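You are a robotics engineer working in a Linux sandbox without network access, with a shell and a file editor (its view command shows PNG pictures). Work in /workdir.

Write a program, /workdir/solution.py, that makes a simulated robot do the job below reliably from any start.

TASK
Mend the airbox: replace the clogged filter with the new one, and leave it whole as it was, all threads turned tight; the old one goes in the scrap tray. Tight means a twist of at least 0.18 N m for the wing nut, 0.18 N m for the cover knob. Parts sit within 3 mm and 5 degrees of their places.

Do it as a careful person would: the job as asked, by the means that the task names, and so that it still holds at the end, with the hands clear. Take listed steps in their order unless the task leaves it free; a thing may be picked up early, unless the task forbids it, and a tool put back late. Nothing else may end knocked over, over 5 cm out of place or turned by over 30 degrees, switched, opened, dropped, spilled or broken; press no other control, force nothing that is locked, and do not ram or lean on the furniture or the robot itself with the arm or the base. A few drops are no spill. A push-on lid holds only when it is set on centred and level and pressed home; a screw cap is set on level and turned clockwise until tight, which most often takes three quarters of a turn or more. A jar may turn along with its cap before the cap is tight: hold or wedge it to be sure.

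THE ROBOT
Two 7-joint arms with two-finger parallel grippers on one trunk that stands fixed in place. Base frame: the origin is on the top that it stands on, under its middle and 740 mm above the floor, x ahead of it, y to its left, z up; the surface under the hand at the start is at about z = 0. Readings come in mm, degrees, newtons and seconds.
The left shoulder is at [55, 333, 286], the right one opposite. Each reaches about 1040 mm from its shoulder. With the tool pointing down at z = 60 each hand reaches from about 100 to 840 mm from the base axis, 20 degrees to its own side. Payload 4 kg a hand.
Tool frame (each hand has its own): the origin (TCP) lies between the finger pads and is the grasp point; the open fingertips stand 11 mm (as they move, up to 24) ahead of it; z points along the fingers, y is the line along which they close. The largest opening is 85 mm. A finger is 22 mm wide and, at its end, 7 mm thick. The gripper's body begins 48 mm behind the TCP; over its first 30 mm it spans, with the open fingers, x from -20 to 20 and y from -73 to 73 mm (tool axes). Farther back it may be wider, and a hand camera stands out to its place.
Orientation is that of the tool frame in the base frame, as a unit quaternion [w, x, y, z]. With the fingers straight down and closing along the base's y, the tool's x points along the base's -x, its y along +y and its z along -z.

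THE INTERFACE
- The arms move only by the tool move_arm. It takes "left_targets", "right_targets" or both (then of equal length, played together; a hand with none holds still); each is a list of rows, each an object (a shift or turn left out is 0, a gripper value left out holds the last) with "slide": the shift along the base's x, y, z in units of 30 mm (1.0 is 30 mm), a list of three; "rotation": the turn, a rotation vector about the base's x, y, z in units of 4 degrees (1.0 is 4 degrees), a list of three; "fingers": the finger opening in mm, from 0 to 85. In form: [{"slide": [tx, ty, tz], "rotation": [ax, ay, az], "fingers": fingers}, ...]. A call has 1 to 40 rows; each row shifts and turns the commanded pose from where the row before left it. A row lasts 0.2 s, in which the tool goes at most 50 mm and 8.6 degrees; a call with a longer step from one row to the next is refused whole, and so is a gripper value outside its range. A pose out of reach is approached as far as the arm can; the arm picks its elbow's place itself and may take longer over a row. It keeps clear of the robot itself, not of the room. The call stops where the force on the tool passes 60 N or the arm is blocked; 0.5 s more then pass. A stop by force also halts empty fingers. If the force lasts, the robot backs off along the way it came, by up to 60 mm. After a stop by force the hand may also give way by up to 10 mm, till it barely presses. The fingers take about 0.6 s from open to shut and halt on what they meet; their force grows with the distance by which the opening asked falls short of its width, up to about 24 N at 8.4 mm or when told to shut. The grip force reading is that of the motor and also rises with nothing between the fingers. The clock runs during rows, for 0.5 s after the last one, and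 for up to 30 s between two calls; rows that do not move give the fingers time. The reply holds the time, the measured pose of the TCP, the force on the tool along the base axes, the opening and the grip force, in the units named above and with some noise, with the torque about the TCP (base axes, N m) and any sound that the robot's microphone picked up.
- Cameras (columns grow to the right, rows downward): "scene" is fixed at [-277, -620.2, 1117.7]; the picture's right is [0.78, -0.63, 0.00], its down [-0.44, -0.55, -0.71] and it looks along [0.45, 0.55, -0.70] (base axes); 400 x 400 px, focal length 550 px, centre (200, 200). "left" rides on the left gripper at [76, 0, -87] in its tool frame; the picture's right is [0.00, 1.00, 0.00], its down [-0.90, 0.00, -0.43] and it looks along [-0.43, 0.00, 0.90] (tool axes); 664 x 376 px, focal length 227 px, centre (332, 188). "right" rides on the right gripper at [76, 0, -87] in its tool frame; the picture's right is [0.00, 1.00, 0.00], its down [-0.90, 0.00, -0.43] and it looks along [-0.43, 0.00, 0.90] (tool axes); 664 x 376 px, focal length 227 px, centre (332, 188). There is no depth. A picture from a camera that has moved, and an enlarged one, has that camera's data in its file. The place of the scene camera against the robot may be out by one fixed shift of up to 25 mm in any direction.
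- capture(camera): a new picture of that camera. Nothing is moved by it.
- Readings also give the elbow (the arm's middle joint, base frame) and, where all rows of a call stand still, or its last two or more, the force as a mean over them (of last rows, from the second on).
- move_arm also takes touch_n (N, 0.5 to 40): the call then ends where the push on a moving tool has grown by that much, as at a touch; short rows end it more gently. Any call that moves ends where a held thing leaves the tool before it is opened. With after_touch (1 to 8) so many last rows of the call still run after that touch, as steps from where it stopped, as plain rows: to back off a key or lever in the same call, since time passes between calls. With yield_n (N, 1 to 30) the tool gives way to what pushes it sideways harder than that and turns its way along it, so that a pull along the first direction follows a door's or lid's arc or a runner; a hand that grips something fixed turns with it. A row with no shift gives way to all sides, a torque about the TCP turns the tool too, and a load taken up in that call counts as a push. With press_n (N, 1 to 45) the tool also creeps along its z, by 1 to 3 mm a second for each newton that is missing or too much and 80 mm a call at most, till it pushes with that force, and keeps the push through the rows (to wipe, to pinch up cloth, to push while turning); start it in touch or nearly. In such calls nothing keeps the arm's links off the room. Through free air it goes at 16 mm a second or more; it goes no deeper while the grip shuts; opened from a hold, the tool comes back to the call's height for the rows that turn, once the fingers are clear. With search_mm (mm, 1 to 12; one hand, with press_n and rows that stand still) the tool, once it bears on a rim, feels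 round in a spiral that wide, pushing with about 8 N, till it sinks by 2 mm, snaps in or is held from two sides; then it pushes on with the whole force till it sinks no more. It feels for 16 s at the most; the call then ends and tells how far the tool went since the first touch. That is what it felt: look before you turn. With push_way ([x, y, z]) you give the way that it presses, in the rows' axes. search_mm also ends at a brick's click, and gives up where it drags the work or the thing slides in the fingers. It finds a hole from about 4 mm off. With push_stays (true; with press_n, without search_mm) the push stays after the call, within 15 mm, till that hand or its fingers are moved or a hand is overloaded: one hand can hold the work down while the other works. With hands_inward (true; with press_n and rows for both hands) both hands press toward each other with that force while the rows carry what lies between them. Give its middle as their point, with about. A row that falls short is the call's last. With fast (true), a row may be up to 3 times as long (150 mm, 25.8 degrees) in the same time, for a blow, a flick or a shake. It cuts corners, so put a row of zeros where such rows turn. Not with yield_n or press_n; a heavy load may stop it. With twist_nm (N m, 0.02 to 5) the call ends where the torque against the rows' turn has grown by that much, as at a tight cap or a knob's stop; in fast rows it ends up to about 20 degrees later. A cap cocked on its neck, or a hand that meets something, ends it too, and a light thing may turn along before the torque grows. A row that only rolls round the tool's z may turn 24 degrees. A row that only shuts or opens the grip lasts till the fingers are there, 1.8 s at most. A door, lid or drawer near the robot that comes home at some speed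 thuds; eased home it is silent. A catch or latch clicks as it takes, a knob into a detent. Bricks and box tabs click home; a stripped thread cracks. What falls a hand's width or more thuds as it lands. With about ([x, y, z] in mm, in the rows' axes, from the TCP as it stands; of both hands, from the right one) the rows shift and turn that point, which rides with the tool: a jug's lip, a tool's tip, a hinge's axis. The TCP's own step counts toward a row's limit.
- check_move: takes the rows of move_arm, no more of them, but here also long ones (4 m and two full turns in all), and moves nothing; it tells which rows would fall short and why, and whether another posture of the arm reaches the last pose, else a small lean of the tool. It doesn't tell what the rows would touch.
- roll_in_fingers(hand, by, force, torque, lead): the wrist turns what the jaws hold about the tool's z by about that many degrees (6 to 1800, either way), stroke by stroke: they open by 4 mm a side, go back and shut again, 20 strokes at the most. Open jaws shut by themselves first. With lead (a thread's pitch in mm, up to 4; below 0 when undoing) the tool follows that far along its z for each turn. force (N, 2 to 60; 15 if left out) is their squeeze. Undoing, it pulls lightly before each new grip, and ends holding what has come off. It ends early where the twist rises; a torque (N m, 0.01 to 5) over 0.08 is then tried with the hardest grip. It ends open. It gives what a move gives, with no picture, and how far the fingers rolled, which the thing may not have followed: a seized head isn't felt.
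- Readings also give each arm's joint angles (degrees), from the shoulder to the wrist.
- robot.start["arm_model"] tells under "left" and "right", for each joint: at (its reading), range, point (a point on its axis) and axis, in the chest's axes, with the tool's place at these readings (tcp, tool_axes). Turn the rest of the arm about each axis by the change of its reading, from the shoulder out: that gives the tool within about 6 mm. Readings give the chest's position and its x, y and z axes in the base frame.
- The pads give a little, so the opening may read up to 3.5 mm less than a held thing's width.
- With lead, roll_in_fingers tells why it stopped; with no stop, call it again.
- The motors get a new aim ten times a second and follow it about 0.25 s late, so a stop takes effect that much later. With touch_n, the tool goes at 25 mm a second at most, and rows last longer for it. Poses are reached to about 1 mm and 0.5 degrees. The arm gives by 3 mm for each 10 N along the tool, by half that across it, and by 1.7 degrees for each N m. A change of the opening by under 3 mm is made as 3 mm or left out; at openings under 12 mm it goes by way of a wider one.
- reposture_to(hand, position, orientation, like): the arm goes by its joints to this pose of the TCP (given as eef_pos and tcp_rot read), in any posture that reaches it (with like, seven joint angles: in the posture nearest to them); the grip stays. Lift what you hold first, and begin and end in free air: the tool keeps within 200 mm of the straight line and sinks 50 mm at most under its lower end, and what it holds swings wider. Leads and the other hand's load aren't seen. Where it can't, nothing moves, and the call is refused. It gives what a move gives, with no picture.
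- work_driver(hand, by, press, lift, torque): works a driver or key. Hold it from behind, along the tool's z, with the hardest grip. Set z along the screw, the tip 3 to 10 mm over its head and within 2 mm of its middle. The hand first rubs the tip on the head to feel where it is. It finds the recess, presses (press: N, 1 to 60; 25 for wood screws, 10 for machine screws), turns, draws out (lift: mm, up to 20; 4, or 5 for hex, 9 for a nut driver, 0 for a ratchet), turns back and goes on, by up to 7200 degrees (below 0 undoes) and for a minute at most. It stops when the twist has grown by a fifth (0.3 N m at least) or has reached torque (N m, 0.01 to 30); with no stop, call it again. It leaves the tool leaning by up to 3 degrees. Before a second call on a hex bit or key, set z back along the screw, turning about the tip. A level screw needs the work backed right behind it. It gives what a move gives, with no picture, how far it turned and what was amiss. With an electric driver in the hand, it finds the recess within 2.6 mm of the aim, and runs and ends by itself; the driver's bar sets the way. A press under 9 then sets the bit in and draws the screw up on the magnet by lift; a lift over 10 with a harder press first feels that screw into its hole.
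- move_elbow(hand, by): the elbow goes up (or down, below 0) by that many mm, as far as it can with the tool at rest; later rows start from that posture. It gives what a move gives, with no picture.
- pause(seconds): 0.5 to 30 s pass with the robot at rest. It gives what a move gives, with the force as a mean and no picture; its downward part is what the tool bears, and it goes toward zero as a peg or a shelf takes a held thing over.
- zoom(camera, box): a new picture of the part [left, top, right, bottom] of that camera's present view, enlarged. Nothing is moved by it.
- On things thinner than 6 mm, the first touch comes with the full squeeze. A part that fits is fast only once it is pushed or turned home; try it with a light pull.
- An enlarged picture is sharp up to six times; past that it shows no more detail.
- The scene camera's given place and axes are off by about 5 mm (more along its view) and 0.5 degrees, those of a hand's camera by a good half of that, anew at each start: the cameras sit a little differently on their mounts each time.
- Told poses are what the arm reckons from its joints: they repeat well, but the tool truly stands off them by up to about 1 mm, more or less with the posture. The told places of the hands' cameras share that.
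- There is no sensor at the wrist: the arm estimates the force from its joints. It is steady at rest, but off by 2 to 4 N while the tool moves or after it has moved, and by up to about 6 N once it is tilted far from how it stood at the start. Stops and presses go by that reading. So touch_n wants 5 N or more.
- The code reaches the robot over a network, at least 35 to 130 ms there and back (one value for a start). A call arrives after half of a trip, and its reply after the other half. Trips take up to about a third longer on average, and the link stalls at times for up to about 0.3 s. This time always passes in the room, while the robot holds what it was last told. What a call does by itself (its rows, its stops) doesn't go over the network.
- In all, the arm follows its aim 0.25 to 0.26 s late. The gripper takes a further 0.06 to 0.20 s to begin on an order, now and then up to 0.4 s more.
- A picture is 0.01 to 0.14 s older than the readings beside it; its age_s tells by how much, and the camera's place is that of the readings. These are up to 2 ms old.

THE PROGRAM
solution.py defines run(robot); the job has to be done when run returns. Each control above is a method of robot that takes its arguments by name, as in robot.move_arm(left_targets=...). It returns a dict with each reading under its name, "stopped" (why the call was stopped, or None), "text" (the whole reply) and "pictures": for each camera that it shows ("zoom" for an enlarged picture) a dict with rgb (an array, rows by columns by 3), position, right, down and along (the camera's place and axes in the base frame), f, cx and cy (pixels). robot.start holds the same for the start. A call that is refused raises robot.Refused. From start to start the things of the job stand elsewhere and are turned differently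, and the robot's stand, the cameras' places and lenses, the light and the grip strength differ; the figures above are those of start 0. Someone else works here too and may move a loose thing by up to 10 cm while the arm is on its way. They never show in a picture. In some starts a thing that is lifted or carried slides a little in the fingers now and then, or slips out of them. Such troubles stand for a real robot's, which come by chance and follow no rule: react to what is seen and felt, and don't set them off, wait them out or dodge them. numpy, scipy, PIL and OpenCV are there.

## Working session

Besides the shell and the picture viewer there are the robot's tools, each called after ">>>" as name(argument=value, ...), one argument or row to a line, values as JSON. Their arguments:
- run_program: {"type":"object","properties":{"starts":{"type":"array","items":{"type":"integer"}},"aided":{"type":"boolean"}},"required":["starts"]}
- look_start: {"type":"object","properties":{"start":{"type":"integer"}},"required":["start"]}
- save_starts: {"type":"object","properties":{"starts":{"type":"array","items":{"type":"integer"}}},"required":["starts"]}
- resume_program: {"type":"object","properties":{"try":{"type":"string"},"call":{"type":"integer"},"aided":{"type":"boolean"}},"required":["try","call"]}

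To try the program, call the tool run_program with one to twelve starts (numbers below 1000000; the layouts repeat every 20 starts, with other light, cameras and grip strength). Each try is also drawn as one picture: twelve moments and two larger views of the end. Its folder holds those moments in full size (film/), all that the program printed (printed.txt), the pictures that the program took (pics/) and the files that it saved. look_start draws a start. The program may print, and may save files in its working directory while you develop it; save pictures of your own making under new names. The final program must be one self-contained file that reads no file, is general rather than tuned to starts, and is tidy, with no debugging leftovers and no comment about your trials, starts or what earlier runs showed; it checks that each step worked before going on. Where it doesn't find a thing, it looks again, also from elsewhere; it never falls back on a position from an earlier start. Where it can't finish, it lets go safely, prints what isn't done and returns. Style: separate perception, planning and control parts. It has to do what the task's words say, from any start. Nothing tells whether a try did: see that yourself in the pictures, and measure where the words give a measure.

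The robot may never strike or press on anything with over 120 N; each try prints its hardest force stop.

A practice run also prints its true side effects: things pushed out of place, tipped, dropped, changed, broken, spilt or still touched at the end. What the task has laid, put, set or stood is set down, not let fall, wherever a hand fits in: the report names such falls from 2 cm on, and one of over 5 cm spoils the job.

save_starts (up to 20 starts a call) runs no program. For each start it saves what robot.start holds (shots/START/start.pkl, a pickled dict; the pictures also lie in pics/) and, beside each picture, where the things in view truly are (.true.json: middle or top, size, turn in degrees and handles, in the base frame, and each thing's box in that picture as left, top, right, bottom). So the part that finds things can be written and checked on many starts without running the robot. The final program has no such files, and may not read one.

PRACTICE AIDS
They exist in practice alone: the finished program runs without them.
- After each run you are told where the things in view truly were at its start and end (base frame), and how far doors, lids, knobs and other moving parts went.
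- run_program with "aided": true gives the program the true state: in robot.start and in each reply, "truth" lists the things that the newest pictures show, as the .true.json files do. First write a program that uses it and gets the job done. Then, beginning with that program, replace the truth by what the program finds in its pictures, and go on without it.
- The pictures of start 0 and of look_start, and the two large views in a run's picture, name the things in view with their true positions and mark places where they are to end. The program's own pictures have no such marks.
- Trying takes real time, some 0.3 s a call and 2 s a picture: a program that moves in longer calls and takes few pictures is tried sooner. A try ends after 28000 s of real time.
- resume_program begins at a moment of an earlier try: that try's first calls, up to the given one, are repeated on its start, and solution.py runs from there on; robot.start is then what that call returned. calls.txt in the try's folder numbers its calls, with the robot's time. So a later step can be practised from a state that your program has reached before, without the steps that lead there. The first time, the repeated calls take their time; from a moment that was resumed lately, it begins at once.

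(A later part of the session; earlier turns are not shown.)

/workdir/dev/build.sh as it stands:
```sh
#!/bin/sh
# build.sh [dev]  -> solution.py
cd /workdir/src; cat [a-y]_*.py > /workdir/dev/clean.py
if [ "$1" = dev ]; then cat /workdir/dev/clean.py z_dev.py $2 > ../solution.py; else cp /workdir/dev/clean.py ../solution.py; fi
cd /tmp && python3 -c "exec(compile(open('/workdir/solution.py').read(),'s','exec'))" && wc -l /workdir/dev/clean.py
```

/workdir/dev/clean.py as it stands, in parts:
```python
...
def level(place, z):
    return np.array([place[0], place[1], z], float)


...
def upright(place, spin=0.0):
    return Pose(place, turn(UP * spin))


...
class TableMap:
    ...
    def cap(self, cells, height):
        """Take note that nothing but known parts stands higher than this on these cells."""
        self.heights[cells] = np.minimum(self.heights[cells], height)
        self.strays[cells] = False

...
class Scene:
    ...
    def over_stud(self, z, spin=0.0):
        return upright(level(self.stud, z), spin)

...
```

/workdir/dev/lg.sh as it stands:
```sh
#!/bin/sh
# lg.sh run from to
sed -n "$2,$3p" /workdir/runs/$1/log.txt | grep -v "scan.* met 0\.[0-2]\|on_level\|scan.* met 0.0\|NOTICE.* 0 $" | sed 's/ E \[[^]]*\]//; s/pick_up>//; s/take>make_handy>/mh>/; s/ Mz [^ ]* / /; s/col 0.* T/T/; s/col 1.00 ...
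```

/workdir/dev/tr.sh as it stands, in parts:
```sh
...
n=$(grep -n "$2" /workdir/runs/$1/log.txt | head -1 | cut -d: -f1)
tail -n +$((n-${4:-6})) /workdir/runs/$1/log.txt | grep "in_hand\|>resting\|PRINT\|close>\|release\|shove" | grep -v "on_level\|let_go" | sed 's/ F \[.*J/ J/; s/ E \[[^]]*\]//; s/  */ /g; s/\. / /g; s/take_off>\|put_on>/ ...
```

View /tmp/top.png

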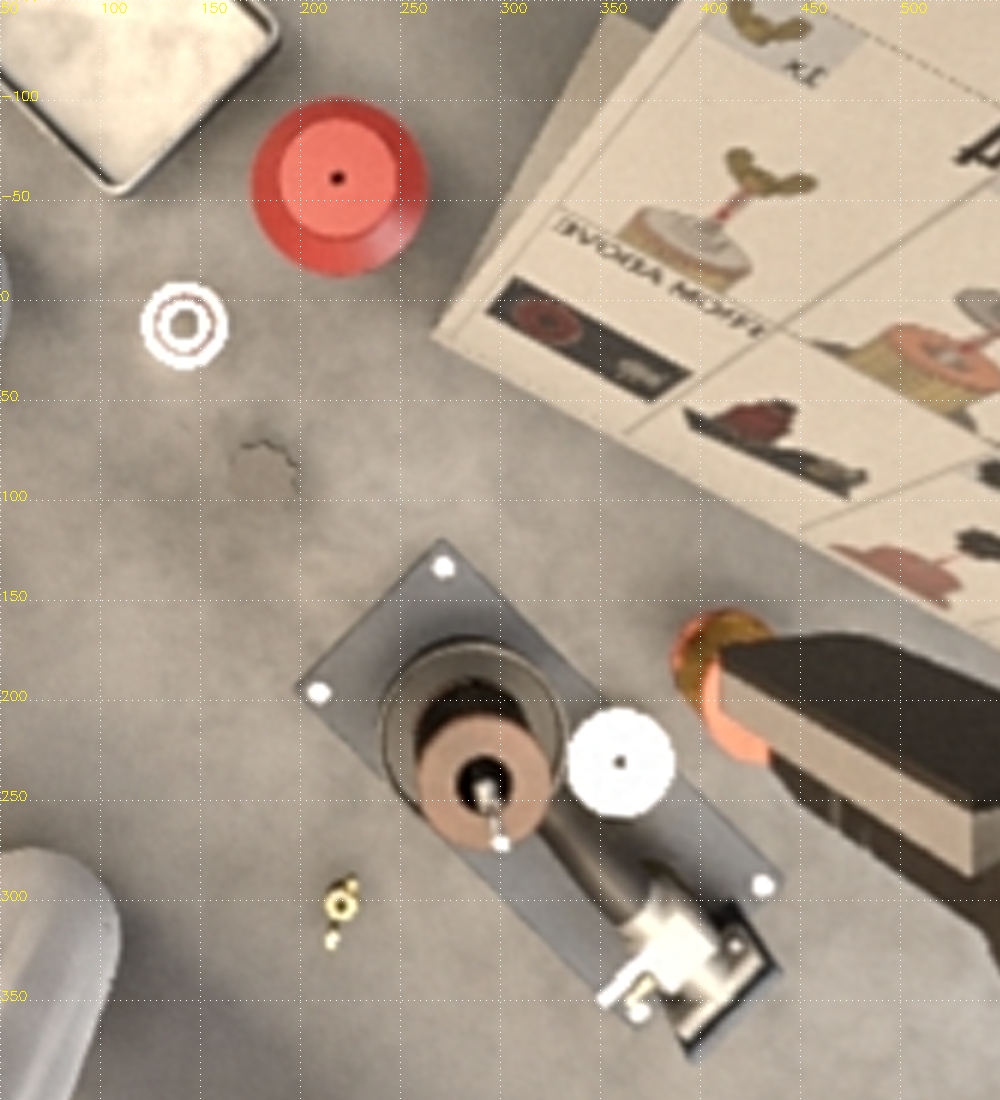

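```bash
cd /workdir; python3 - <<'EOF'
p='src/zz_resume.txt'; s=open(p).read()
i=s.index("    sc.old.pose=sc.over_stud(36);"); j=s.index("    sc.table.cap(")
s=s[:i]+"""    sc.old.pose=sc.over_stud(36)
    for p,xy,a in ((sc.knob,(180,89),0),(sc.cover,(220,-50),0),(sc.nut,(220,307),110),(sc.new,(419,188),0)): p.pose=upright(level(xy,0),a)
"""+s[j:]
open(p,'w').write(s)
EOF
dev/build.sh dev zz_resume.txt
```

```text
2246 /workdir/dev/clean.py
```

>>> resume_program(
  try="050_start277",
  call=316,
  aided=true,
)

```text
start 277: the program ran to its end; ended at 2845 s after 976 calls; force stops 0; side effects: wa disc on the floor; picture: runs/053_start277/film.png
truly, at the start (base frame, mm): new filter middle [491.0, 378.0, 25.0], turned -119.0 degrees; airbox cover middle [283.0, 212.0, 80.0], turned -135.0 degrees; cover knob middle [283.0, 212.0, 136.0], turned -135.0 degrees; scrap tray top [99.0, -141.0, 4.0], turned -135.0 degrees; leaflet middle [496.0, 39.0, 133.0], turned -151.0 degrees; ball bearing middle [141.0, 14.0, 7.0], turned -130.0 degrees
truly, at the end (base frame, mm): new filter middle [460.0, -188.0, 25.0], turned -26.0 degrees; filter retainer middle [658.0, -256.0, -734.0], turned -161.0 degrees; airbox cover middle [220.0, -51.0, 44.0], turned -135.0 degrees; wing nut middle [220.0, 309.0, 10.0], turned -69.0 degrees; cover knob middle [180.0, 91.0, 12.0], turned 165.0 degrees; clogged filter middle [283.0, 213.0, 61.0], turned -135.0 degrees; scrap tray top [99.0, -141.0, 4.0], turned -135.0 degrees; oil bottle middle [240.0, -424.0, 102.0], turned -125.0 degrees
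at [419.6 -32.1 309.1] 46.4
take off the retainer: it is nowhere to be seen
take off the retainer: the hand met something on its way down
take off the retainer: the fingers met something on their way down
take off the retainer: something lies where it was to stand
clearing the right hand: the hand met something on its way down
take off the retainer: it is nowhere to be seen
take off the retainer: it is nowhere to be seen
take off the retainer: it is nowhere to be seen
take off the retainer: it is nowhere to be seen
take off the retainer: it is nowhere to be seen
take off the retainer: it is nowhere to be seen
left ['take off the retainer', 'put the clogged filter in the scrap tray', 'put on the new filter', 'put on the retainer', 'put on the wing nut', 'put on the cover', 'put on the cover knob', 'see that the clogged filter is still in the tray']
```

```bash
cd /workdir; grep -n "PRINT" runs/053_start277/log.txt | head -9; a=$(grep -n "PRINT take off" runs/053_start277/log.txt | sed -n 1p | cut -d: -f1); b=$(grep -n "PRINT clearing" runs/053_start277/log.txt | sed -n 1p | cut -d: -f1); dev/lg.sh 053_start277 $a $((b+8)) "" 175 | sed 's/take_off>//; s/stopped in row/STOP/'
```

```text
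1:PRINT at [419.6 -32.1 309.1] 46.4
74:PRINT take off the retainer: it is nowhere to be seen
162:PRINT take off the retainer: the hand met something on its way down
218:PRINT take off the retainer: the fingers met something on their way down
351:PRINT take off the retainer: something lies where it was to stand
363:PRINT clearing the right hand: the hand met something on its way down
432:PRINT take off the retainer: it is nowhere to be seen
558:PRINT take off the retainer: it is nowhere to be seen
678:PRINT take off the retainer: it is nowhere to be seen
PRINT take off the retainer: it is nowhere to be seen
#80 t784 r let_go>withdraw>fingers 3 [ 359.7 -329.4 419.9] yaw -180 w 85.0 
#81 t784 r let_go>withdraw>rise 1 [ 359.6 -329.4 419.9] yaw -180 w 85.0 
#82 t786 l let_go>withdraw>fingers 3 [360.2 379.4 420.7] yaw 180 w 85.0 
#83 t787 l let_go>withdraw>rise 1 [360.2 379.5 420.7] yaw 180 w 85.0 
#84 t788 l locate>search>sightings>travel>rest>fly>rise 1 [360.2 379.5 420.7] yaw 180 w 85.0 
#85 t790 l locate>search>sightings>travel>rest>fly>swing [280.1, 560.0, 420.0] like [-46. 0. 0. 86. 0. 94. 46.] 
#86 t794 r locate>search>sightings>travel>cross 10 [313. -94.2 352.8] yaw -109 w 85.0 
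#87 t796 r locate>search>sightings>travel>cross 9 [270.5 120.5 293. ] yaw -44 w 85.0 
#88 t797 r locate>search>sightings>travel>move 1 [270.6 119.6 260.3] yaw -44 w 85.0 
 v074 fit_resting locate>search>sightings>scan retainer met 0.5 [360.09 233.8 10.6 ] tilt 179.2 spin -63 3.0s
#105 t852 r locate>search>inspect>travel>cross 11 [352.7 219.7 161.9] yaw -123 w 42.1 
#107 t853 r locate>search>inspect>travel>cross 2 [352.4 220.2 105.8] yaw -123 w 42.1 
#108 t854 r locate>search>inspect>travel>move 1 [352.5 219.9 103.4] yaw -123 w 42.1 
 v076 fit_resting locate>search>inspect>resting retainer met 0.69 [359.53 234.49 11.21] tilt 179.3 spin 178 2.1s
#110 t858 r mh><genexpr>>drag>travel>rise 1 [352.5 220.1 132. ] yaw -123 w 42.1 
#111 t860 r mh><genexpr>>drag>travel>cross 7 [359.9 205. 131.6] yaw -90 w 0.0 
#112 t861 r mh><genexpr>>drag>travel>move 1 [360.6 205.2 95.5] yaw -90 w 0.0 
#113 t865 r mh><genexpr>>drag 19 [360.7 231.3 48. ] yaw -90 w 0.0 
#114 t867 r mh><genexpr>>drag>feel_down>rise 5 [362.4 230.2 42.9] yaw -90 w 0.0 STOP 4 (right hand):  changed by as much as was asked; the commanded pose no
#115 t868 r mh><genexpr>>drag>feel_down>rise 1 [362.3 230.5 42.8] yaw -90 w 0.0 
#116 t868 r mh><genexpr>>drag>feel_down>rise 1 [362.2 230.4 42.8] yaw -90 w 0.0 
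#117 t872 r mh><genexpr>>drag 16 [360.7 186.1 41.3] yaw -90 w 0.0 
#118 t875 r mh><genexpr>>drag 11 [360.9 158.7 88.1] yaw -90 w 0.0 
#119 t876 r mh>li>travel>rise 1 [360.4 158.3 105.1] yaw -90 w 0.0 
#120 t878 r mh>li>travel>cross 9 [360.5 174.5 118.8] yaw -144 w 42.5 
#121 t881 r mh>li>travel>cross 9 [361. 188.8 131.8] yaw 163 w 42.5 
#123 t882 r mh>li>travel>cross 2 [360.4 189.5 75. ] yaw 163 w 42.5 
 v078 fit_resting mh>li>resting retainer met 0.16 [367.89 173.43 12.96] tilt 147.1 spin 124 T [360.0, 223.0, 11.0] [5.0, 16.0] -25.0 180 2.0s
#125 t885 r mh>locate>search>sightings>travel>rise 1 [360.4 189.2 77.2] yaw 163 w 42.5 
#126 t888 r mh>locate>search>sightings>travel>cross 12 [411. 188.9 168.1] yaw -123 w 85.0 
#127 t891 r mh>locate>search>sightings>travel>cross 12 [360. 189. 258.5] yaw -49 w 85.0 
 v088 fit_resting mh>locate>search>sightings>scan retainer met 0.35 [ 16.41 -194.29 11.62] tilt 146.2 spin 42 T [360.0, 223.0, 11.0] [5.0, 16.0] -25.0 180 3.4s
 v090 fit_resting mh>locate>search>sightings>scan retainer met 0.77 [359.92 221.89 12.45] tilt 177.9 spin 136 T [360.0, 223.0, 11.0] [5.0, 16.0] -25.0 180 3.5s
#140 t930 r mh>locate>search>inspect>travel>cross 10 [352.8 206.4 182.4] yaw -119 w 42.5 
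#142 t932 r mh>locate>search>inspect>travel>cross 2 [352.6 207. 127.7] yaw -118 w 42.5 
#143 t932 r mh>locate>search>inspect>travel>move 1 [352.9 207.4 123.8] yaw -118 w 42.5 
 v092 fit_resting mh>locate>search>inspect>resting retainer met 0.77 [359.58 221.88 12.22] tilt 158.7 spin -126 T [360.0, 223.0, 11.0] [5.0, 16.0] -25.0 180 2.2s
#145 t936 r mh><genexpr>>drag>travel>rise 1 [352.7 207. 130. ] yaw -118 w 42.5 
#146 t938 r mh><genexpr>>drag>travel>cross 6 [360.3 191.3 129.6] yaw -90 w 0.0 
#147 t939 r mh><genexpr>>drag>travel>move 1 [360.1 191.8 107.6] yaw -90 w 0.0 
#148 t943 r mh><genexpr>>drag 19 [360.3 218.7 60. ] yaw -90 w 0.0 
#149 t945 r mh><genexpr>>drag>feel_down>rise 8 [360.4 219. 42. ] yaw -90 w 0.0 STOP 8 (right hand):  changed by as much as was asked; the commanded pose now
#150 t946 r mh><genexpr>>drag>feel_down>rise 1 [360.3 218.6 41.7] yaw -90 w 0.0 
#151 t947 r mh><genexpr>>drag>feel_down>rise 1 [360.3 218.6 41.8] yaw -90 w 0.0 
#152 t950 r mh><genexpr>>drag 16 [360.5 173.3 39.1] yaw -90 w 0.0 
#153 t953 r mh><genexpr>>drag 11 [360.4 145.8 86.7] yaw -90 w 0.0 
#154 t954 r mh>li>travel>rise 1 [360. 145.7 110.5] yaw -90 w 0.0 
#155 t956 r mh>li>travel>cross 8 [360.3 160.7 120.8] yaw -138 w 42.1 
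#156 t959 r mh>li>travel>cross 8 [360. 176.8 131.2] yaw 174 w 42.1 
#158 t960 r mh>li>travel>cross 2 [361. 176.5 80.9] yaw 174 w 42.1 
#159 t961 r mh>li>travel>move 1 [360.3 175.9 73.3] yaw 174 w 42.1 
 v094 fit_resting mh>li>resting retainer met 0.43 [360.59 195.76 10.72] tilt 151.0 spin -175 T [359.0, 197.0, 8.0] [-5.0, 22.0] -25.0 166 2.2s
#161 t964 r mh>ca>grasp>travel>rise 2 [359.9 176.1 136.1] yaw 174 w 42.1 
#162 t968 r mh>ca>grasp>travel>cross 10 [352.9 193.2 136.6] yaw -169 w 74.1 
#163 t971 r mh>ca>grasp>travel>feel_down>rise 19 [353.8 193.6 108. ] yaw -169 w 74.1 STOP 10 (right hand):  changed by as much as was asked; the commanded p
#164 t972 r mh>ca>grasp>travel>feel_down>rise 1 [353.7 193.5 108. ] yaw -169 w 74.1 
#165 t972 r mh>ca>grasp>travel>feel_down>rise 1 [353.7 193.5 108.2] yaw -169 w 74.1 
PRINT take off the retainer: the hand met something on its way down
#166 t974 r let_go>withdraw>fingers 3 [354.3 192. 107.6] yaw -169 w 82.7 
#167 t976 r let_go>withdraw>rise 7 [353.1 193. 200.1] yaw -169 w 82.7 
#168 t977 r let_go>rest>fly>rise 4 [353.7 192.6 370.5] yaw -169 w 82.7 
#169 t983 r let_go>rest>fly>swing [359.7, -329.9, 419.5] like [ 1. -2. 0. 88. 0. 94. -1.] 
#170 t984 l let_go>withdraw>fingers 3 [280.2 559.6 419.9] yaw -180 w 85.0 
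#171 t985 l let_go>withdraw>rise 1 [280.2 559.6 420. ] yaw -180 w 85.0 
#172 t989 r li>travel>cross 7 [360.7 -48.3 352.1] yaw -145 w 41.7 
#173 t991 r li>travel>cross 6 [361.2 194.6 293.1] yaw -115 w 41.7 
#174 t993 r li>travel>move 3 [361.1 195.5 159.7] yaw -115 w 42.1 
#176 t994 r li>travel>cross 1 [361.3 195.5 125.2] yaw -115 w 41.7 
#177 t995 r li>travel>move 1 [361. 195.6 102.2] yaw -115 w 42.1 
 v096 fit_resting li>resting retainer met 0.39 [359.64 196.27 9.95] tilt 171.5 spin 113 T [359.0, 197.0, 8.0] [-5.0, 22.0] -25.0 166 2.1s
#179 t999 r mh><genexpr>>shove>travel>rise 1 [361.2 195.4 124. ] yaw -115 w 41.7 
#180 t1002 r mh><genexpr>>shove>travel>cross 12 [340.9 161.5 124.2] yaw 150 w 0.0 
#181 t1003 r mh><genexpr>>shove>travel>move 2 [340.7 161.8 66.5] yaw 150 w 0.0 
#182 t1005 r mh><genexpr>>shove>feel_down>rise 8 [340.8 162.4 36.2] yaw 150 w 0.0 
#183 t1008 r mh><genexpr>>shove>move 12 [363.8 200.2 36.2] yaw 150 w 0.0 
#184 t1009 r mh><genexpr>>shove>move 1 [362.1 197.9 36.3] yaw 150 w 0.0 
#185 t1010 r mh><genexpr>>shove>rise 3 [362.2 197.7 79. ] yaw 150 w 0.0 
#186 t1011 r mh>li>travel>rise 1 [361.9 197.6 100.3] yaw 150 w 0.0 
#187 t1014 r mh>li>travel>cross 11 [377.2 207.3 116.2] yaw -131 w 41.7 
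#188 t1016 r mh>li>travel>cross 11 [393.3 217.5 130.9] yaw -52 w 41.7 
#190 t1020 r mh>li>travel>cross 1 [393.1 217.3 102.1] yaw -52 w 41.7 
#191 t1021 r mh>li>travel>move 1 [393.2 217.5 73.8] yaw -52 w 41.7 
 v098 fit_resting mh>li>resting retainer met 0.18 [371.89 214.32 12.31] tilt 147.0 spin 98 2.1s
#193 t1024 r mh>locate>search>sightings>travel>rise 1 [393. 217.3 93.7] yaw -52 w 41.7 
#194 t1025 r mh>locate>search>sightings>travel>cross 4 [382.6 229.3 260.9] yaw -50 w 84.6 
 v109 fit_resting mh>locate>search>sightings>scan retainer met 0.44 [286.13 216.32 102.84] tilt 148.9 spin -135 col 0.49 2.7s
 v110 fit_resting mh>locate>search>sightings>scan retainer met 0.72 [370.74 202.83 8.48] tilt 152.4 spin -72 2.4s
#207 t1067 r mh>locate>search>inspect>travel>cross 10 [371.9 202.8 137.5] yaw -117 w 42.5 
#209 t1068 r mh>locate>search>inspect>travel>cross 1 [371.8 203.3 103. ] yaw -116 w 42.5 
#210 t1069 r mh>locate>search>inspect>travel>move 1 [372.4 202.7 80.2] yaw -116 w 42.5 
 v112 fit_resting mh>locate>search>inspect>resting retainer met 0.59 [370.87 204.84 6.03] tilt 179.6 spin 129 2.5s
#212 t1075 r mh>ca>grasp>travel>rise 2 [372.2 202.4 126.2] yaw -116 w 42.5 
#213 t1077 r mh>ca>grasp>travel>cross 7 [374.2 201.5 126. ] yaw -76 w 74.5 
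#214 t1079 r mh>ca>grasp>travel>cross 6 [376.4 200.1 126.5] yaw -42 w 74.5 
#215 t1080 r mh>ca>grasp>travel>move 2 [375.9 199.9 66.3] yaw -42 w 74.5 
#216 t1080 r mh>ca>grasp>move 1 [375.7 200. 66.4] yaw -42 w 74.5 
#217 t1084 r mh>ca>grasp>feel_down>rise 11 [375.8 201.5 29. ] yaw -42 w 74.5 STOP 11 (right hand):  changed by as much as was asked; the commanded pose now 
#218 t1084 r mh>ca>grasp>feel_down>rise 1 [376.4 201.2 28.5] yaw -42 w 74.5 
#219 t1085 r mh>ca>grasp>feel_down>rise 1 [376. 200.3 28.8] yaw -42 w 74.5 
PRINT take off the retainer: the fingers met something on their way down
#220 t1086 r let_go>withdraw>fingers 3 [375.9 200.3 28.7] yaw -42 w 82.3 
#221 t1090 r let_go>withdraw>rise 12 [375.9 200.6 200.2] yaw -42 w 82.3 
#222 t1091 l let_go>withdraw>fingers 3 [280.2 559.6 420. ] yaw -180 w 85.0 
#223 t1092 l let_go>withdraw>rise 1 [280.2 559.6 419.9] yaw -180 w 85.0 
#224 t1094 r li>travel>cross 7 [374. 202.5 168.9] yaw -84 w 42.5 
#225 t1096 r li>travel>cross 7 [371.4 205. 137.3] yaw -126 w 42.5 
#227 t1098 r li>travel>cross 2 [371.5 204.7 81.5] yaw -126 w 42.5 
#228 t1098 r li>travel>move 1 [371.4 204.6 80.3] yaw -126 w 42.5 
 v114 fit_resting li>resting retainer met 0.58 [370.76 204.93 6.33] tilt 179.6 spin -94 2.7s
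#230 t1104 r mh><genexpr>>shove>travel>rise 1 [371. 204.1 103.5] yaw -126 w 42.5 
#231 t1106 r mh><genexpr>>shove>travel>cross 11 [398.8 232.9 104.2] yaw -45 w 0.0 
#232 t1108 r mh><genexpr>>shove>travel>move 1 [399.5 233.8 62.9] yaw -45 w 0.0 
#233 t1111 r mh><genexpr>>shove>feel_down>rise 8 [398.4 232.6 30.8] yaw -45 w 0.0 
#234 t1114 r mh><genexpr>>shove>move 12 [366.3 201.2 31.7] yaw -45 w 0.0 
#235 t1115 r mh><genexpr>>shove>move 1 [368.4 202.8 31.5] yaw -45 w 0.0 
#236 t1116 r mh><genexpr>>shove>rise 3 [368.4 202.9 74.4] yaw -45 w 0.0 
#237 t1117 r mh>li>travel>rise 2 [368.3 202.9 123.7] yaw -45 w 0.0 
#238 t1120 r mh>li>travel>cross 10 [341.6 177.1 178.8] yaw -124 w 42.5 
#240 t1122 r mh>li>travel>cross 2 [341.8 176.9 123.8] yaw -124 w 42.5 
#241 t1123 r mh>li>travel>move 1 [341.7 176.6 120.2] yaw -124 w 42.5 
 v116 fit_resting mh>li>resting retainer met 0.63 [344.65 177.44 5.8 ] tilt 179.3 spin 129 T [345.0, 177.0, 6.0] [0.0, 11.0] -36.0 180 2.7s
#243 t1127 r mh><genexpr>>drag>travel>rise 1 [341.6 176.5 125.1] yaw -124 w 42.5 
#244 t1129 r mh><genexpr>>drag>travel>cross 5 [328.7 150.9 125.2] yaw -120 w 0.0 
#245 t1129 r mh><genexpr>>drag>travel>move 1 [328.8 151.5 91.6] yaw -120 w 0.0 
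#246 t1134 r mh><genexpr>>drag 19 [343.1 175.6 44.5] yaw -120 w 0.0 
#247 t1135 r mh><genexpr>>drag>feel_down>rise 5 [342.9 175.9 44.6] yaw -120 w 0.0 STOP 3 (right hand):  changed by as much as was asked; the commanded pose 
#248 t1136 r mh><genexpr>>drag>feel_down>rise 1 [343.3 175.6 42.9] yaw -120 w 0.0 
#249 t1137 r mh><genexpr>>drag>feel_down>rise 4 [343.4 175.5 42.7] yaw -120 w 0.0 STOP 3 (right hand):  changed by as much as was asked; the commanded pose 
#250 t1138 r mh><genexpr>>drag>feel_down>rise 1 [343.5 175.8 42.5] yaw -120 w 0.0 
#251 t1138 r mh><genexpr>>drag>feel_down>rise 1 [343.5 175.6 42.5] yaw -120 w 0.0 
#252 t1142 r mh><genexpr>>drag 16 [320.5 137.6 40.5] yaw -120 w 0.0 
#253 t1145 r mh><genexpr>>drag 12 [306.8 113.5 88.1] yaw -120 w 0.0 
#254 t1148 r mh>li>travel>fly>rise 7 [306.3 113.6 368.7] yaw -120 w 84.6 
#255 t1156 r mh>li>travel>fly>swing [330.0, -83.3, 369.8] like [ 43. 7. 0. 87. 0. 86. 116.] 
#256 t1159 r mh>li>travel>cross 6 [337.7 132.7 282.7] yaw -20 w 42.5 
#257 t1160 r mh>li>travel>move 4 [337.5 132.4 127.6] yaw -20 w 42.5 
#259 t1163 r mh>li>travel>cross 2 [338. 132.5 68.5] yaw -20 w 42.5 
 v118 fit_resting mh>li>resting retainer met 0.11 [310.43 137.46 12.2 ] tilt 147.1 spin 131 T [345.0, 177.0, 6.0] [0.0, 11.0] -36.0 180 2.7s
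#261 t1168 r mh>locate>search>sightings>travel>cross 5 [322.6 138.6 259.5] yaw -49 w 85.0 
 v125 fit_resting mh>locate>search>sightings>scan retainer met 0.68 [345.58 176.72 8.48] tilt 156.9 spin -10 T [345.0, 177.0, 6.0] [0.0, 11.0] -36.0 180 3.6s
#269 t1194 r mh>locate>search>inspect>travel>cross 10 [345.3 176.9 177.5] yaw -115 w 41.7 
#271 t1196 r mh>locate>search>inspect>travel>cross 2 [345.6 176.3 123.6] yaw -115 w 41.7 
#272 t1196 r mh>locate>search>inspect>travel>move 1 [345.4 176.4 120. ] yaw -115 w 41.7 
 v127 fit_resting mh>locate>search>inspect>resting retainer met 0.64 [344.68 177.46 6.17] tilt 179.6 spin 59 T [345.0, 177.0, 6.0] [0.0, 11.0] -36.0 180 2.3s
#274 t1201 r mh><genexpr>>clear_hindrance>li>travel>rise 1 [345.1 176.3 155.1] yaw -115 w 41.7 
#275 t1204 r mh><genexpr>>clear_hindrance>li>travel>cross 9 [418.7 187.9 155. ] yaw -45 w 81.5 
#276 t1204 r mh><genexpr>>clear_hindrance>li>travel>move 1 [419.2 188.7 149.9] yaw -45 w 81.5 
#278 t1206 r mh><genexpr>>clear_hindrance>li>travel>cross 2 [419.4 188.3 91.8] yaw -45 w 81.5 
 v129 fit_resting mh><genexpr>>clear_hindrance>li>resting new filter met 0.57 [425.13 186.12 24.95] tilt 0.0 spin 0 T [426.0, 186.0, 25.0] [0.0, 50.0] -146.0 0 0.4s
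#280 t1207 r mh><genexpr>>clear_hindrance>ca>grasp>move 1 [425. 186.2 91.8] yaw -45 w 81.5 
#281 t1210 r mh><genexpr>>clear_hindrance>ca>grasp>feel_down>rise 11 [425.4 185.8 51.2] yaw -45 w 81.5 
#282 t1212 r mh><genexpr>>clear_hindrance>ca>grasp>close>fingers 3 [425.4 185.9 51.4] yaw -45 w 58.1 
#283 t1213 r mh><genexpr>>clear_hindrance>ca>rise 3 [425.6 186.4 63.1] yaw -45 w 58.1 
 v130 recognise mh><genexpr>>clear_hindrance>ca>in_hand new filter met [0.53, 0.56, 0.31] [425.06 186.77 11.22] tilt 0.3 spin -0 T [426.0, 186.0, 36.0] [11.0, 62.0] -
#285 t1221 r mh><genexpr>>clear_hindrance>ca>park>travel>rise 10 [424.8 185.9 261.7] yaw -45 w 58.1 
#286 t1224 r mh><genexpr>>clear_hindrance>ca>park>travel>cross 10 [306.9 112.4 261.5] yaw -84 w 58.1 
#287 t1226 r mh><genexpr>>clear_hindrance>ca>park>travel>cross 9 [291. -18.4 262.1] yaw -154 w 58.1 
#288 t1228 r mh><genexpr>>clear_hindrance>ca>park>travel>cross 9 [ 276.5 -149.8 261.5] yaw 136 w 58.1 
#289 t1231 r mh><genexpr>>clear_hindrance>ca>park>travel>cross 9 [ 379.4 -208.5 261.7] yaw 105 w 58.1 
#290 t1233 r mh><genexpr>>clear_hindrance>ca>park>travel>move 7 [ 379.5 -208.8 112.2] yaw 105 w 58.1 
 v131 NOTICE mh><genexpr>>clear_hindrance>ca>park>note_strays 7 [ 391.43 -230. ]
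#292 t1235 r mh><genexpr>>clear_hindrance>ca>park>travel>rise 1 [ 379.1 -208.5 130.2] yaw 105 w 58.1 
#293 t1236 r mh><genexpr>>clear_hindrance>ca>park>travel>cross 4 [ 459.7 -188.5 130.1] yaw 75 w 58.1 
#294 t1237 r mh><genexpr>>clear_hindrance>ca>park>travel>move 1 [ 459.4 -188.1 111.4] yaw 75 w 58.1 
#296 t1238 r mh><genexpr>>clear_hindrance>ca>park>set_down>rise 2 [ 459.3 -187.8 81.8] yaw 75 w 58.1 
 v133 recognise mh><genexpr>>clear_hindrance>ca>park>set_down>in_hand new filter met [0.53, 0.53, 0.31] [ 459.49 -186.69 29.86] tilt 0.9 spin 120 T [460.0, -188.0, 55
#298 t1241 r mh><genexpr>>clear_hindrance>ca>park>set_down>feel_down>rise 11 [ 459.7 -187.5 51.5] yaw 75 w 58.1 STOP 10 (right hand):  changed by as much as
#299 t1242 r mh><genexpr>>clear_hindrance>ca>park>set_down>feel_down>rise 1 [ 460.1 -187.5 51.5] yaw 75 w 58.1 
#300 t1243 r mh><genexpr>>clear_hindrance>ca>park>set_down>feel_down>rise 1 [ 459.7 -188. 51.6] yaw 75 w 58.1 
#301 t1245 r mh><genexpr>>clear_hindrance>ca>park>set_down>release>fingers 3 [ 459.7 -187.9 51.4] yaw 75 w 82.3 
#302 t1246 r mh><genexpr>>clear_hindrance>ca>park>set_down>rise 3 [ 459.8 -188.1 92.9] yaw 75 w 82.3 
#303 t1248 r mh>li>travel>rise 5 [ 459.9 -187.9 292.1] yaw 75 w 82.3 
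#304 t1251 r mh>li>travel>cross 11 [399.6 3.9 291.8] yaw 161 w 42.5 
#305 t1254 r mh>li>travel>cross 10 [344.2 177.3 291.4] yaw -121 w 42.5 
#306 t1255 r mh>li>travel>move 3 [344.2 177. 179.1] yaw -121 w 42.5 
#308 t1256 r mh>li>travel>cross 2 [344. 177.4 123.8] yaw -121 w 42.5 
#309 t1258 r mh>li>travel>move 1 [344.1 177.2 120.4] yaw -121 w 42.5 
 v135 fit_resting mh>li>resting retainer met 0.63 [344.68 177.3 5.83] tilt 179.5 spin 1 T [345.0, 177.0, 6.0] [0.0, 11.0] -36.0 180 2.1s
#311 t1261 r mh>ca>grasp>travel>rise 1 [344.1 177.6 142.8] yaw -121 w 42.5 
#312 t1264 r mh>ca>grasp>travel>cross 8 [348.3 175.6 143.1] yaw -73 w 73.3 
#313 t1266 r mh>ca>grasp>travel>cross 7 [350.7 174.8 143.3] yaw -31 w 73.3 
#314 t1266 r mh>ca>grasp>travel>move 2 [351.1 174.7 65.7] yaw -31 w 73.7 
#315 t1267 r mh>ca>grasp>move 1 [350.5 174.2 65.5] yaw -31 w 73.3 
#316 t1270 r mh>ca>grasp>feel_down>rise 11 [349.7 174.3 23.9] yaw -31 w 73.3 
#317 t1272 r mh>ca>grasp>close>fingers 3 [349.7 174.3 24. ] yaw -31 w 51.5 
#318 t1273 r mh>ca>rise 3 [350. 174.5 35.7] yaw -31 w 51.5 
 v136 recognise mh>ca>in_hand retainer met [0.59, 0.58, 0.27] [345.35 177.78 22.95] tilt 179.2 spin -69 T [345.0, 178.0, 17.0] [12.0, 23.0] -36.0 180 0.4s
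#320 t1279 r mh>ca>park>travel>rise 7 [350.1 174.2 173. ] yaw -31 w 51.5 
#321 t1282 r mh>ca>park>travel>cross 9 [386.6 177.9 173.3] yaw -31 w 51.5 
#322 t1286 r mh>ca>park>travel>feel_down>rise 20 [386.2 178.1 95.2] yaw -31 w 51.5 
#324 t1287 r mh>ca>park>set_down>rise 2 [388. 180.9 82.7] yaw -30 w 51.5 
 v138 recognise mh>ca>park>set_down>in_hand retainer met [0.6, 0.21, 0.1] [395.77 176.97 72.33] tilt 113.9 spin -50 T [401.0, 174.0, 70.0] [42.0, 98.0] -43.0 111 0.3s
#326 t1289 r mh>ca>park>set_down>feel_down>rise 11 [388.3 181.7 80.7] yaw -30 w 51.5 STOP 3 (right hand):  changed by as much as was asked; the commanded po
#327 t1290 r mh>ca>park>set_down>feel_down>rise 1 [388.3 181.7 80.4] yaw -30 w 51.5 
#328 t1291 r mh>ca>park>set_down>feel_down>rise 1 [388.2 181.8 80.7] yaw -30 w 51.5 
#329 t1292 r mh>ca>park>set_down>rise 3 [387.7 181.8 88.4] yaw -30 w 51.5 
 v139 recognise mh>ca>park>set_down>in_hand retainer met [0.6, 0.12, 0.11] [395.43 177.86 77.52] tilt 114.2 spin -49 T [400.0, 174.0, 76.0] [47.0, 104.0] -43.0 112 0.
#331 t1294 r mh>ca>park>set_down>feel_down>rise 17 [387.9 181.8 81. ] yaw -30 w 51.5 STOP 4 (right hand):  changed by as much as was asked; the commanded po
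#332 t1294 r mh>ca>park>set_down>feel_down>rise 1 [388.4 181.8 79.6] yaw -29 w 51.5 
#333 t1296 r mh>ca>park>set_down>feel_down>rise 14 [387.3 182.6 79. ] yaw -30 w 51.5 STOP 3 (right hand):  changed by as much as was asked; the commanded po
#334 t1296 r mh>ca>park>set_down>feel_down>rise 1 [387.6 182.5 79.1] yaw -30 w 51.5 
#335 t1297 r mh>ca>park>set_down>feel_down>rise 1 [387.7 182.4 79.6] yaw -30 w 51.5 
#336 t1298 r mh>ca>park>set_down>rise 3 [388.1 181.1 85.5] yaw -30 w 51.5 
 v140 recognise mh>ca>park>set_down>in_hand retainer met [0.64, 0.13, 0.07] [395.98 177.42 74.59] tilt 114.7 spin -49 T [401.0, 174.0, 73.0] [44.0, 101.0] -43.0 112 0
#338 t1300 r mh>ca>park>set_down>feel_down>rise 16 [387.9 181.6 80. ] yaw -30 w 51.5 STOP 4 (right hand):  changed by as much as was asked; the commanded po
#339 t1301 r mh>ca>park>set_down>feel_down>rise 1 [387.9 181.7 79. ] yaw -30 w 51.5 
#340 t1302 r mh>ca>park>set_down>feel_down>rise 1 [387.9 181.8 79.3] yaw -30 w 51.5 
#341 t1303 r mh>ca>park>set_down>rise 3 [388.3 181.8 86.3] yaw -30 w 51.5 
PRINT take off the retainer: something lies where it was to stand
#342 t1311 r let_go>unload>park>travel>rise 11 [388.1 181.3 308.2] yaw -30 w 51.5 
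#343 t1314 r let_go>unload>park>travel>cross 10 [424.6 102.7 308.6] yaw -38 w 51.5 
#344 t1316 r let_go>unload>park>travel>cross 10 [515.2 -94.7 308.5] yaw -57 w 51.5 
#345 t1319 r let_go>unload>park>travel>cross 9 [ 533.8 -134.3 308.5] yaw -60 w 51.5 
#346 t1319 r let_go>unload>park>travel>cross>move 1 [ 533.5 -134.1 308.1] yaw -60 w 51.5 
#347 t1320 r let_go>unload>park>travel>cross>move 1 [ 533. -136.7 309.5] yaw -61 w 51.5 
#348 t1325 r let_go>unload>park>travel>feel_down>rise 36 [ 532.3 -137.1 237.5] yaw -61 w 51.5 STOP 20 (right hand):  changed by as much as was asked; the commanded p
#349 t1326 r let_go>unload>park>travel>feel_down>rise 1 [ 533. -136.5 235.3] yaw -61 w 51.5 
#350 t1328 r let_go>unload>park>travel>feel_down>rise 35 [ 532.4 -136.3 212.2] yaw -61 w 51.5 STOP 8 (right hand):  changed by as much as was asked; the commanded po
#351 t1329 r let_go>unload>park>travel>feel_down>rise 1 [ 532.5 -135.8 211.7] yaw -61 w 51.5 
#352 t1329 r let_go>unload>park>travel>feel_down>rise 1 [ 532.6 -136. 211.9] yaw -61 w 51.5 
PRINT clearing the right hand: the hand met something on its way down
#353 t1330 r let_go>withdraw>feel_down>rise 36 [ 532.4 -135.7 211.4] yaw -61 w 51.5 STOP 3 (right hand):  changed by as much as was asked; the commanded pose now lie
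#354 t1331 r let_go>withdraw>feel_down>rise 1 [ 532.5 -135.8 211.4] yaw -61 w 51.5 
#355 t1332 r let_go>withdraw>feel_down>rise 1 [ 532.2 -136.1 211.8] yaw -61 w 51.5 
#356 t1334 r let_go>withdraw>release>fingers 3 [ 532.1 -136.1 211.6] yaw -61 w 67.9 heard: thud
#357 t1335 r let_go>withdraw>fingers 3 [ 532.1 -136.1 211.5] yaw -61 w 76.0 heard: thud
#358 t1336 r let_go>withdraw>rise 1 [ 532.1 -136.1 211.5] yaw -61 w 76.0 
#359 t1338 r let_go>rest>fly>rise 4 [ 532.4 -136.4 368.8] yaw -61 w 85.0 
#360 t1342 r let_go>rest>fly>swing [360.2, -329.9, 419.1] like [ 1. -2. 0. 88. 0. 94. -1.] 
```

```bash
cd /workdir; sed -n 1,16p src/g_plan.py; sed -n 120,267p src/g_plan.py; sed -n 306,315p src/g_plan.py; cat src/h_mover.py
```

```text
# ======================================================================================
# Planning
# ======================================================================================

BLOCKED = 50            # a cost that tells of the gripper coming too near to something
HIGH = 420.0            # the TCP's height over everything on the table
LEAST_LEAN, MOST_LEAN = -48, 72       # of the tool at the table; more lean raises the camera
LEANS = (0, -15, 15, -25, 25, -35, 35)      # tried on a standing part
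HOVER = 100.0           # how far over its place the hand first looks whether that is free
LOOK_RISE = 42.0        # how far over its grip the hand looks at a part
SLIDE = 45.0            # how far a hemmed-in part is pushed or drawn
INREACH = 55.0          # how far the fingers go in aslant, by feel, to draw a part out
REST = {"left": tool_pose((280, 560, HIGH), 180), "right": tool_pose((360, -330, HIGH), 180)}
STATIONS = (("left", tool_pose((360, 380, HIGH), 180, 10)), ("right", tool_pose((280, 0, HIGH), 0, 15)),

def lying_grips(part):
    """Groups of like ways to hold a lying part (cost, tool pose, opening); leaning the tool over then raises it."""
    (along, width), pose, groups = part.purchase, part.pose, []
    waist = pose(UP * along) - UP * part.winged * abs(pose.R[2, 0]) * width / 2
    flats = bearing(pose.R[:, int(part.winged)]) + np.arange(0, 360, part.shape.period or 30)
    ways = [bearing(pose.axis)] if pose.tilt < 168 else flats
    for lean, sign, aside in itertools.product((0, 12, 24, 35, 43, 52, 60), (1, -1), (0, 7)):
        tools = [pinch_at(waist, waist[2] - part.foot, width, way + 180 * (sign < 0), sign * lean, aside)
                 for way in ways]
        if all(tools):
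            hold = tools[0].inverse() @ pose
            cost = setback(part, hold, stance(part.shape, hold, width)) + (lean / 45) ** 2 + aside / 3
            groups.append([(cost, tool, part.gape(tool)) for tool in tools])
    if 80 < pose.tilt < 125 and part.shape.height < 70:
        tools = [pinch_at(part.middle, part.middle[2] - part.foot, part.shape.height, ways[0] + side, lean)
                 for side in (-90, 90) for lean in (0, 20, -20)]
        groups.append([(35 + (180 - tool.tilt) / 10, tool, part.gape(tool)) for tool in tools if tool])
    return groups


def all_grips(part):
    """Every way to take a loose part; a wing nut may also be carried by the tips of its wings."""
    if part.lies:
        return sum(lying_grips(part), [])
    return [(cost + turned / 15, tool, part.gape(tool)) for turned in (0, 90)[:1 + part.winged] for lean in LEANS
            for cost, tool, _ in standing_grips(part, part.pose.moved(0, part.pose.axis * turned), lean)]


def vantages(part):
    """Cost, tool pose and opening of the ways to look at a part aslant."""
    aims = [tool_pose(part.middle, yaw, lean) for yaw in range(0, 360, 30) for lean in (-25, 25, 40)]
    return [(gap / 20, aim.moved(-(part.shape.bound + gap) * aim.axis), part.opening)
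            for aim in aims for gap in (45, 85, 125)]


def regrips(part, pose):
    """The ways to take a part up again that is let go of at this pose."""
    left = replace(part, pose=pose)
    return all_grips(left) if pose.tilt > part.recovers else standing_grips(part, left.righted, 0)


def stance(shape, hold, width, most=MOST_LEAN):
    """The tool's pose that sets a held part down at the origin, as nearly upright as the gripper allows."""
    x, y, z = DOWN @ hold.axis
    needed = -np.degrees(np.arctan2(x, z)) * (abs(y) < 0.5)
    first, points = np.clip(needed, LEAST_LEAN, most), gripper_points(width)
    for lean in np.linspace(first, 0, 1 + int(abs(first) // 2.5)):
        R = tool_pose(UP, 0, lean).R @ hold.R
        R = turn(UP * yaw_of(R)) if lean == needed and abs(y) < 0.5 else R
        tool = shape.resting(R, np.zeros(3)) @ hold.inverse()
        heights = tool(points)[:, 2]
        gap = max(0.0, -heights.min())
        if gap < 9 and heights[points[:, 2] < -40].min() + gap > 4:
            break
    return tool.moved(UP * gap)


def setback(part, hold, tool):
    """The cost of letting go of a part with the tool at this pose: high if it will not come to stand."""
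    tilt = (tool @ hold).tilt
    cost = 5 * tilt / part.recovers if tilt <= part.recovers else 16 + tilt / 15 + 12 * (tilt > part.overturns)
    return cost + ((180 - tool.tilt) / 45) ** 2


def settings(part, hold, width, yaw):
    """Cost, tool pose and opening of the ways to set a held part down at the origin, coming with this yaw."""
    stances = [stance(part.shape, hold, width, most) for most in (MOST_LEAN, 55, 35)]
    stances = [tool for k, tool in enumerate(stances) if k == 0 or tool.angle_to(stances[k - 1]) > 1]
    return [(setback(part, hold, tool) + abs(turned) / 60, upright(np.zeros(3), yaw + turned) @ tool,
             min(85, width + 25)) for tool, turned in itertools.product(stances, range(-180, 180, 30))]


def unblocked(options):
    return [option for option in options if option[0] < BLOCKED]


def glide(start, goal, yaw_change, step):
    """Poses on the line from start to goal, at most a row apart; the yaw goes the way given."""
    leans = [turn(-UP * tool_yaw(pose)) @ pose.R for pose in (start, goal)]
    tipping, way = turn_vector(leans[1] @ leans[0].T), goal.p - start.p
    count = int(np.ceil(max(np.linalg.norm(way) / step, (abs(yaw_change) + np.linalg.norm(tipping)) / 8, 1)))
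    return [Pose(start.p + share * way,
                 turn(UP * (tool_yaw(start) + share * yaw_change)) @ turn(share * tipping) @ leans[0])
            for share in np.arange(1, count + 1) / count]


def detour(start, goal, yaw_change, step, aside):
    """Like glide, but the tool first steps aside and comes out of a steep lean, and goes back last."""
    far = abs(yaw_change) > 25 or apart(start.p, goal.p) > 80
    first, last = ((tool_pose(pose.p, tool_yaw(pose)) if far and pose.tilt < 150 else pose).moved(aside)
                   for pose in (start, goal))
    out, back = (glide(a, b, 0, step) if apart(a.p, b.p) + a.angle_to(b) > 0.01 else []
                 for a, b in ((start, first), (last, goal)))
    return out + glide(first, last, yaw_change, step) + back


def at_least(pose, z):
    return Pose(level(pose.p, max(pose.p[2], z)), pose.R)


class Terrain:
    """What is in the way when one part is handled: the table's map and all other parts."""

    MARGINS = ((5, 60.0), (15, 4.0), (30, 1.0))     # mm, and the cost of coming nearer than that

    def __init__(self, table, heights):
        self.table, self.heights = table, heights
        self.room = ndimage.distance_transform_edt(heights == 0) * table.CELL
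        self.grown = [cv2.dilate(heights, disc(margin / table.CELL)) for margin, _ in self.MARGINS]
        self.wide = cv2.dilate(heights, disc(55 / table.CELL))

    def crowding(self, tool, opening):
        points = tool(gripper_points(opening))
        cells = self.table.cells(points)
        return sum(cost * ((grown[cells] > 0) & (points[:, 2] < grown[cells] + margin / 2)).any()
                   for grown, (margin, cost) in zip(self.grown, self.MARGINS))

    def arm_crowding(self, reach, tool):
        points = reach.forearm(tool)
        return 60.0 * (points[:, 2] < self.wide[self.table.cells(points)] + 60).any()

    def route(self, reach, start, goal, yaw_change, points):
        """The best way for these points of the tool over and round everything: its cost, height and step aside."""
        options, lowest = [], min(start.p[2], goal.p[2])
        for aside in [np.zeros(3)] + [length * heading(a) for length in (50, 110) for a in range(0, 360, 45)]:
            if options and cheapest(options)[0] < lowest + np.linalg.norm(aside):
                break
            path = [start] + detour(start, goal, yaw_change, 12, aside)
            places = np.array([pose(points) for pose in path])
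            depths = np.array([pose.p[2] for pose in path])[:, None] - places[..., 2]
            for grown, risk in ((self.grown[1], 0), (self.grown[0], 80), (self.heights, 160)):
                z = max(lowest, min((grown[self.table.cells(places)] + 10 + depths).max(), HIGH))
                flown = [at_least(start, z)] + detour(at_least(start, z), at_least(goal, z), yaw_change, 45, aside)[::2]
                strain = min(100, max(reach.strain(pose, twist=False) for pose in flown))
                options.append((z + risk + np.linalg.norm(aside) + 10 * strain, z, aside))
        return cheapest(options)

    def best_grip(self, reach, grips, yaw=None, shunned=()):
        """Cost and tool pose of the best of these grips, near this yaw and unlike the shunned ones."""
        options = [(np.inf, None)]
        for cost, tool, opening in grips:
            cost += reach.effort(tool) + (0 if yaw is None else abs(wrap(tool_yaw(tool) - yaw)) / 200)
            cost += 25 * sum(apart(tool.p, other.p) < 15 and tool.angle_to(other) < 25 for other in shunned)
            if cost < np.inf:
                options.append((cost + self.crowding(tool, opening) + self.arm_crowding(reach, tool), tool))
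        return cheapest(options)

    def free_spots(self, part, near, stud):
        """Bare places to stand the part on, the handiest first."""
        places, room = self.table.places[::4, ::4].reshape(-1, 2), self.room[::4, ::4].ravel()
        to_stud = np.linalg.norm(places - stud[:2], axis=1)
        spare = room - part.shape.radius
        cost = (to_stud + np.linalg.norm(places - near[:2], axis=1)) / 2 + 4 * np.maximum(50 - spare, 0)
        usable = np.flatnonzero((spare > 22) & (to_stud > 85 + part.shape.radius) & (places[:, 0] > 170))
        return [level(places[k], 0) for k in usable[np.argsort(cost[usable])]]


class Mover:
    """Brings a hand from one place to another, clear of the table's things and of the other hand."""

    def __init__(self, planner):
        self.planner = planner

    @staticmethod
    def fly(hand, goal):
        """Go to a pose high over the table."""
        hand.rise(max(0, HIGH - 50 - hand.aim.p[2]), step=45, fingers=85)
        try:
            hand.swing(goal)
        except hand.robot.Refused:
            hand.move(goal)

    def rest(self, hand):
        if np.linalg.norm(hand.aim.p - REST[hand.side].p) > 10:
            self.fly(hand, REST[hand.side])

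    def travel(self, hand, goal, opening=None):
        """Up, across and down to the goal, no higher than the things on the way call for."""
        for other in self.planner.hands.values():
            if other is not hand:
                self.rest(other)
        if hand.is_contorted and not hand.load:
            self.fly(hand, tool_pose((330, hand.reach.shoulder[1] / 4, HIGH - 50), tool_yaw(goal)))
        terrain, step = self.planner.terrain(hand.load), 22 if hand.load else 45
        _, z, aside = self.planner.route(terrain, hand, goal, opening)
        if z > hand.aim.p[2]:
            hand.rise(z - hand.aim.p[2], step)
        hand.cross(at_least(goal, z), step, aside, opening)
        if z > goal.p[2] + 1 and terrain.crowding(goal, hand.width) < BLOCKED:
            hand.move(goal, step)
        elif z > goal.p[2] + 1 and hand.feel_down(goal.p[2]):
            raise Mishap("the hand met something on its way down")

    def grasp(self, hand, part, tool):
        """Come down on the part from above and shut the fingers on it."""
        if apart(hand.aim.p, tool.p) > 45 or hand.aim.angle_to(tool) > 20:
            self.travel(hand, tool.moved(UP * LOOK_RISE), part.gape(tool))
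        hand.move(Pose(level(tool.p, max(hand.aim.p[2], tool.p[2] + 5)), tool.R), fingers=part.gape(tool))
        if hand.feel_down(tool.p[2]) and hand.pose.p[2] > tool.p[2] + 2 * part.lies:
            raise Mishap("the fingers met something on their way down")
        hand.close(part)
```

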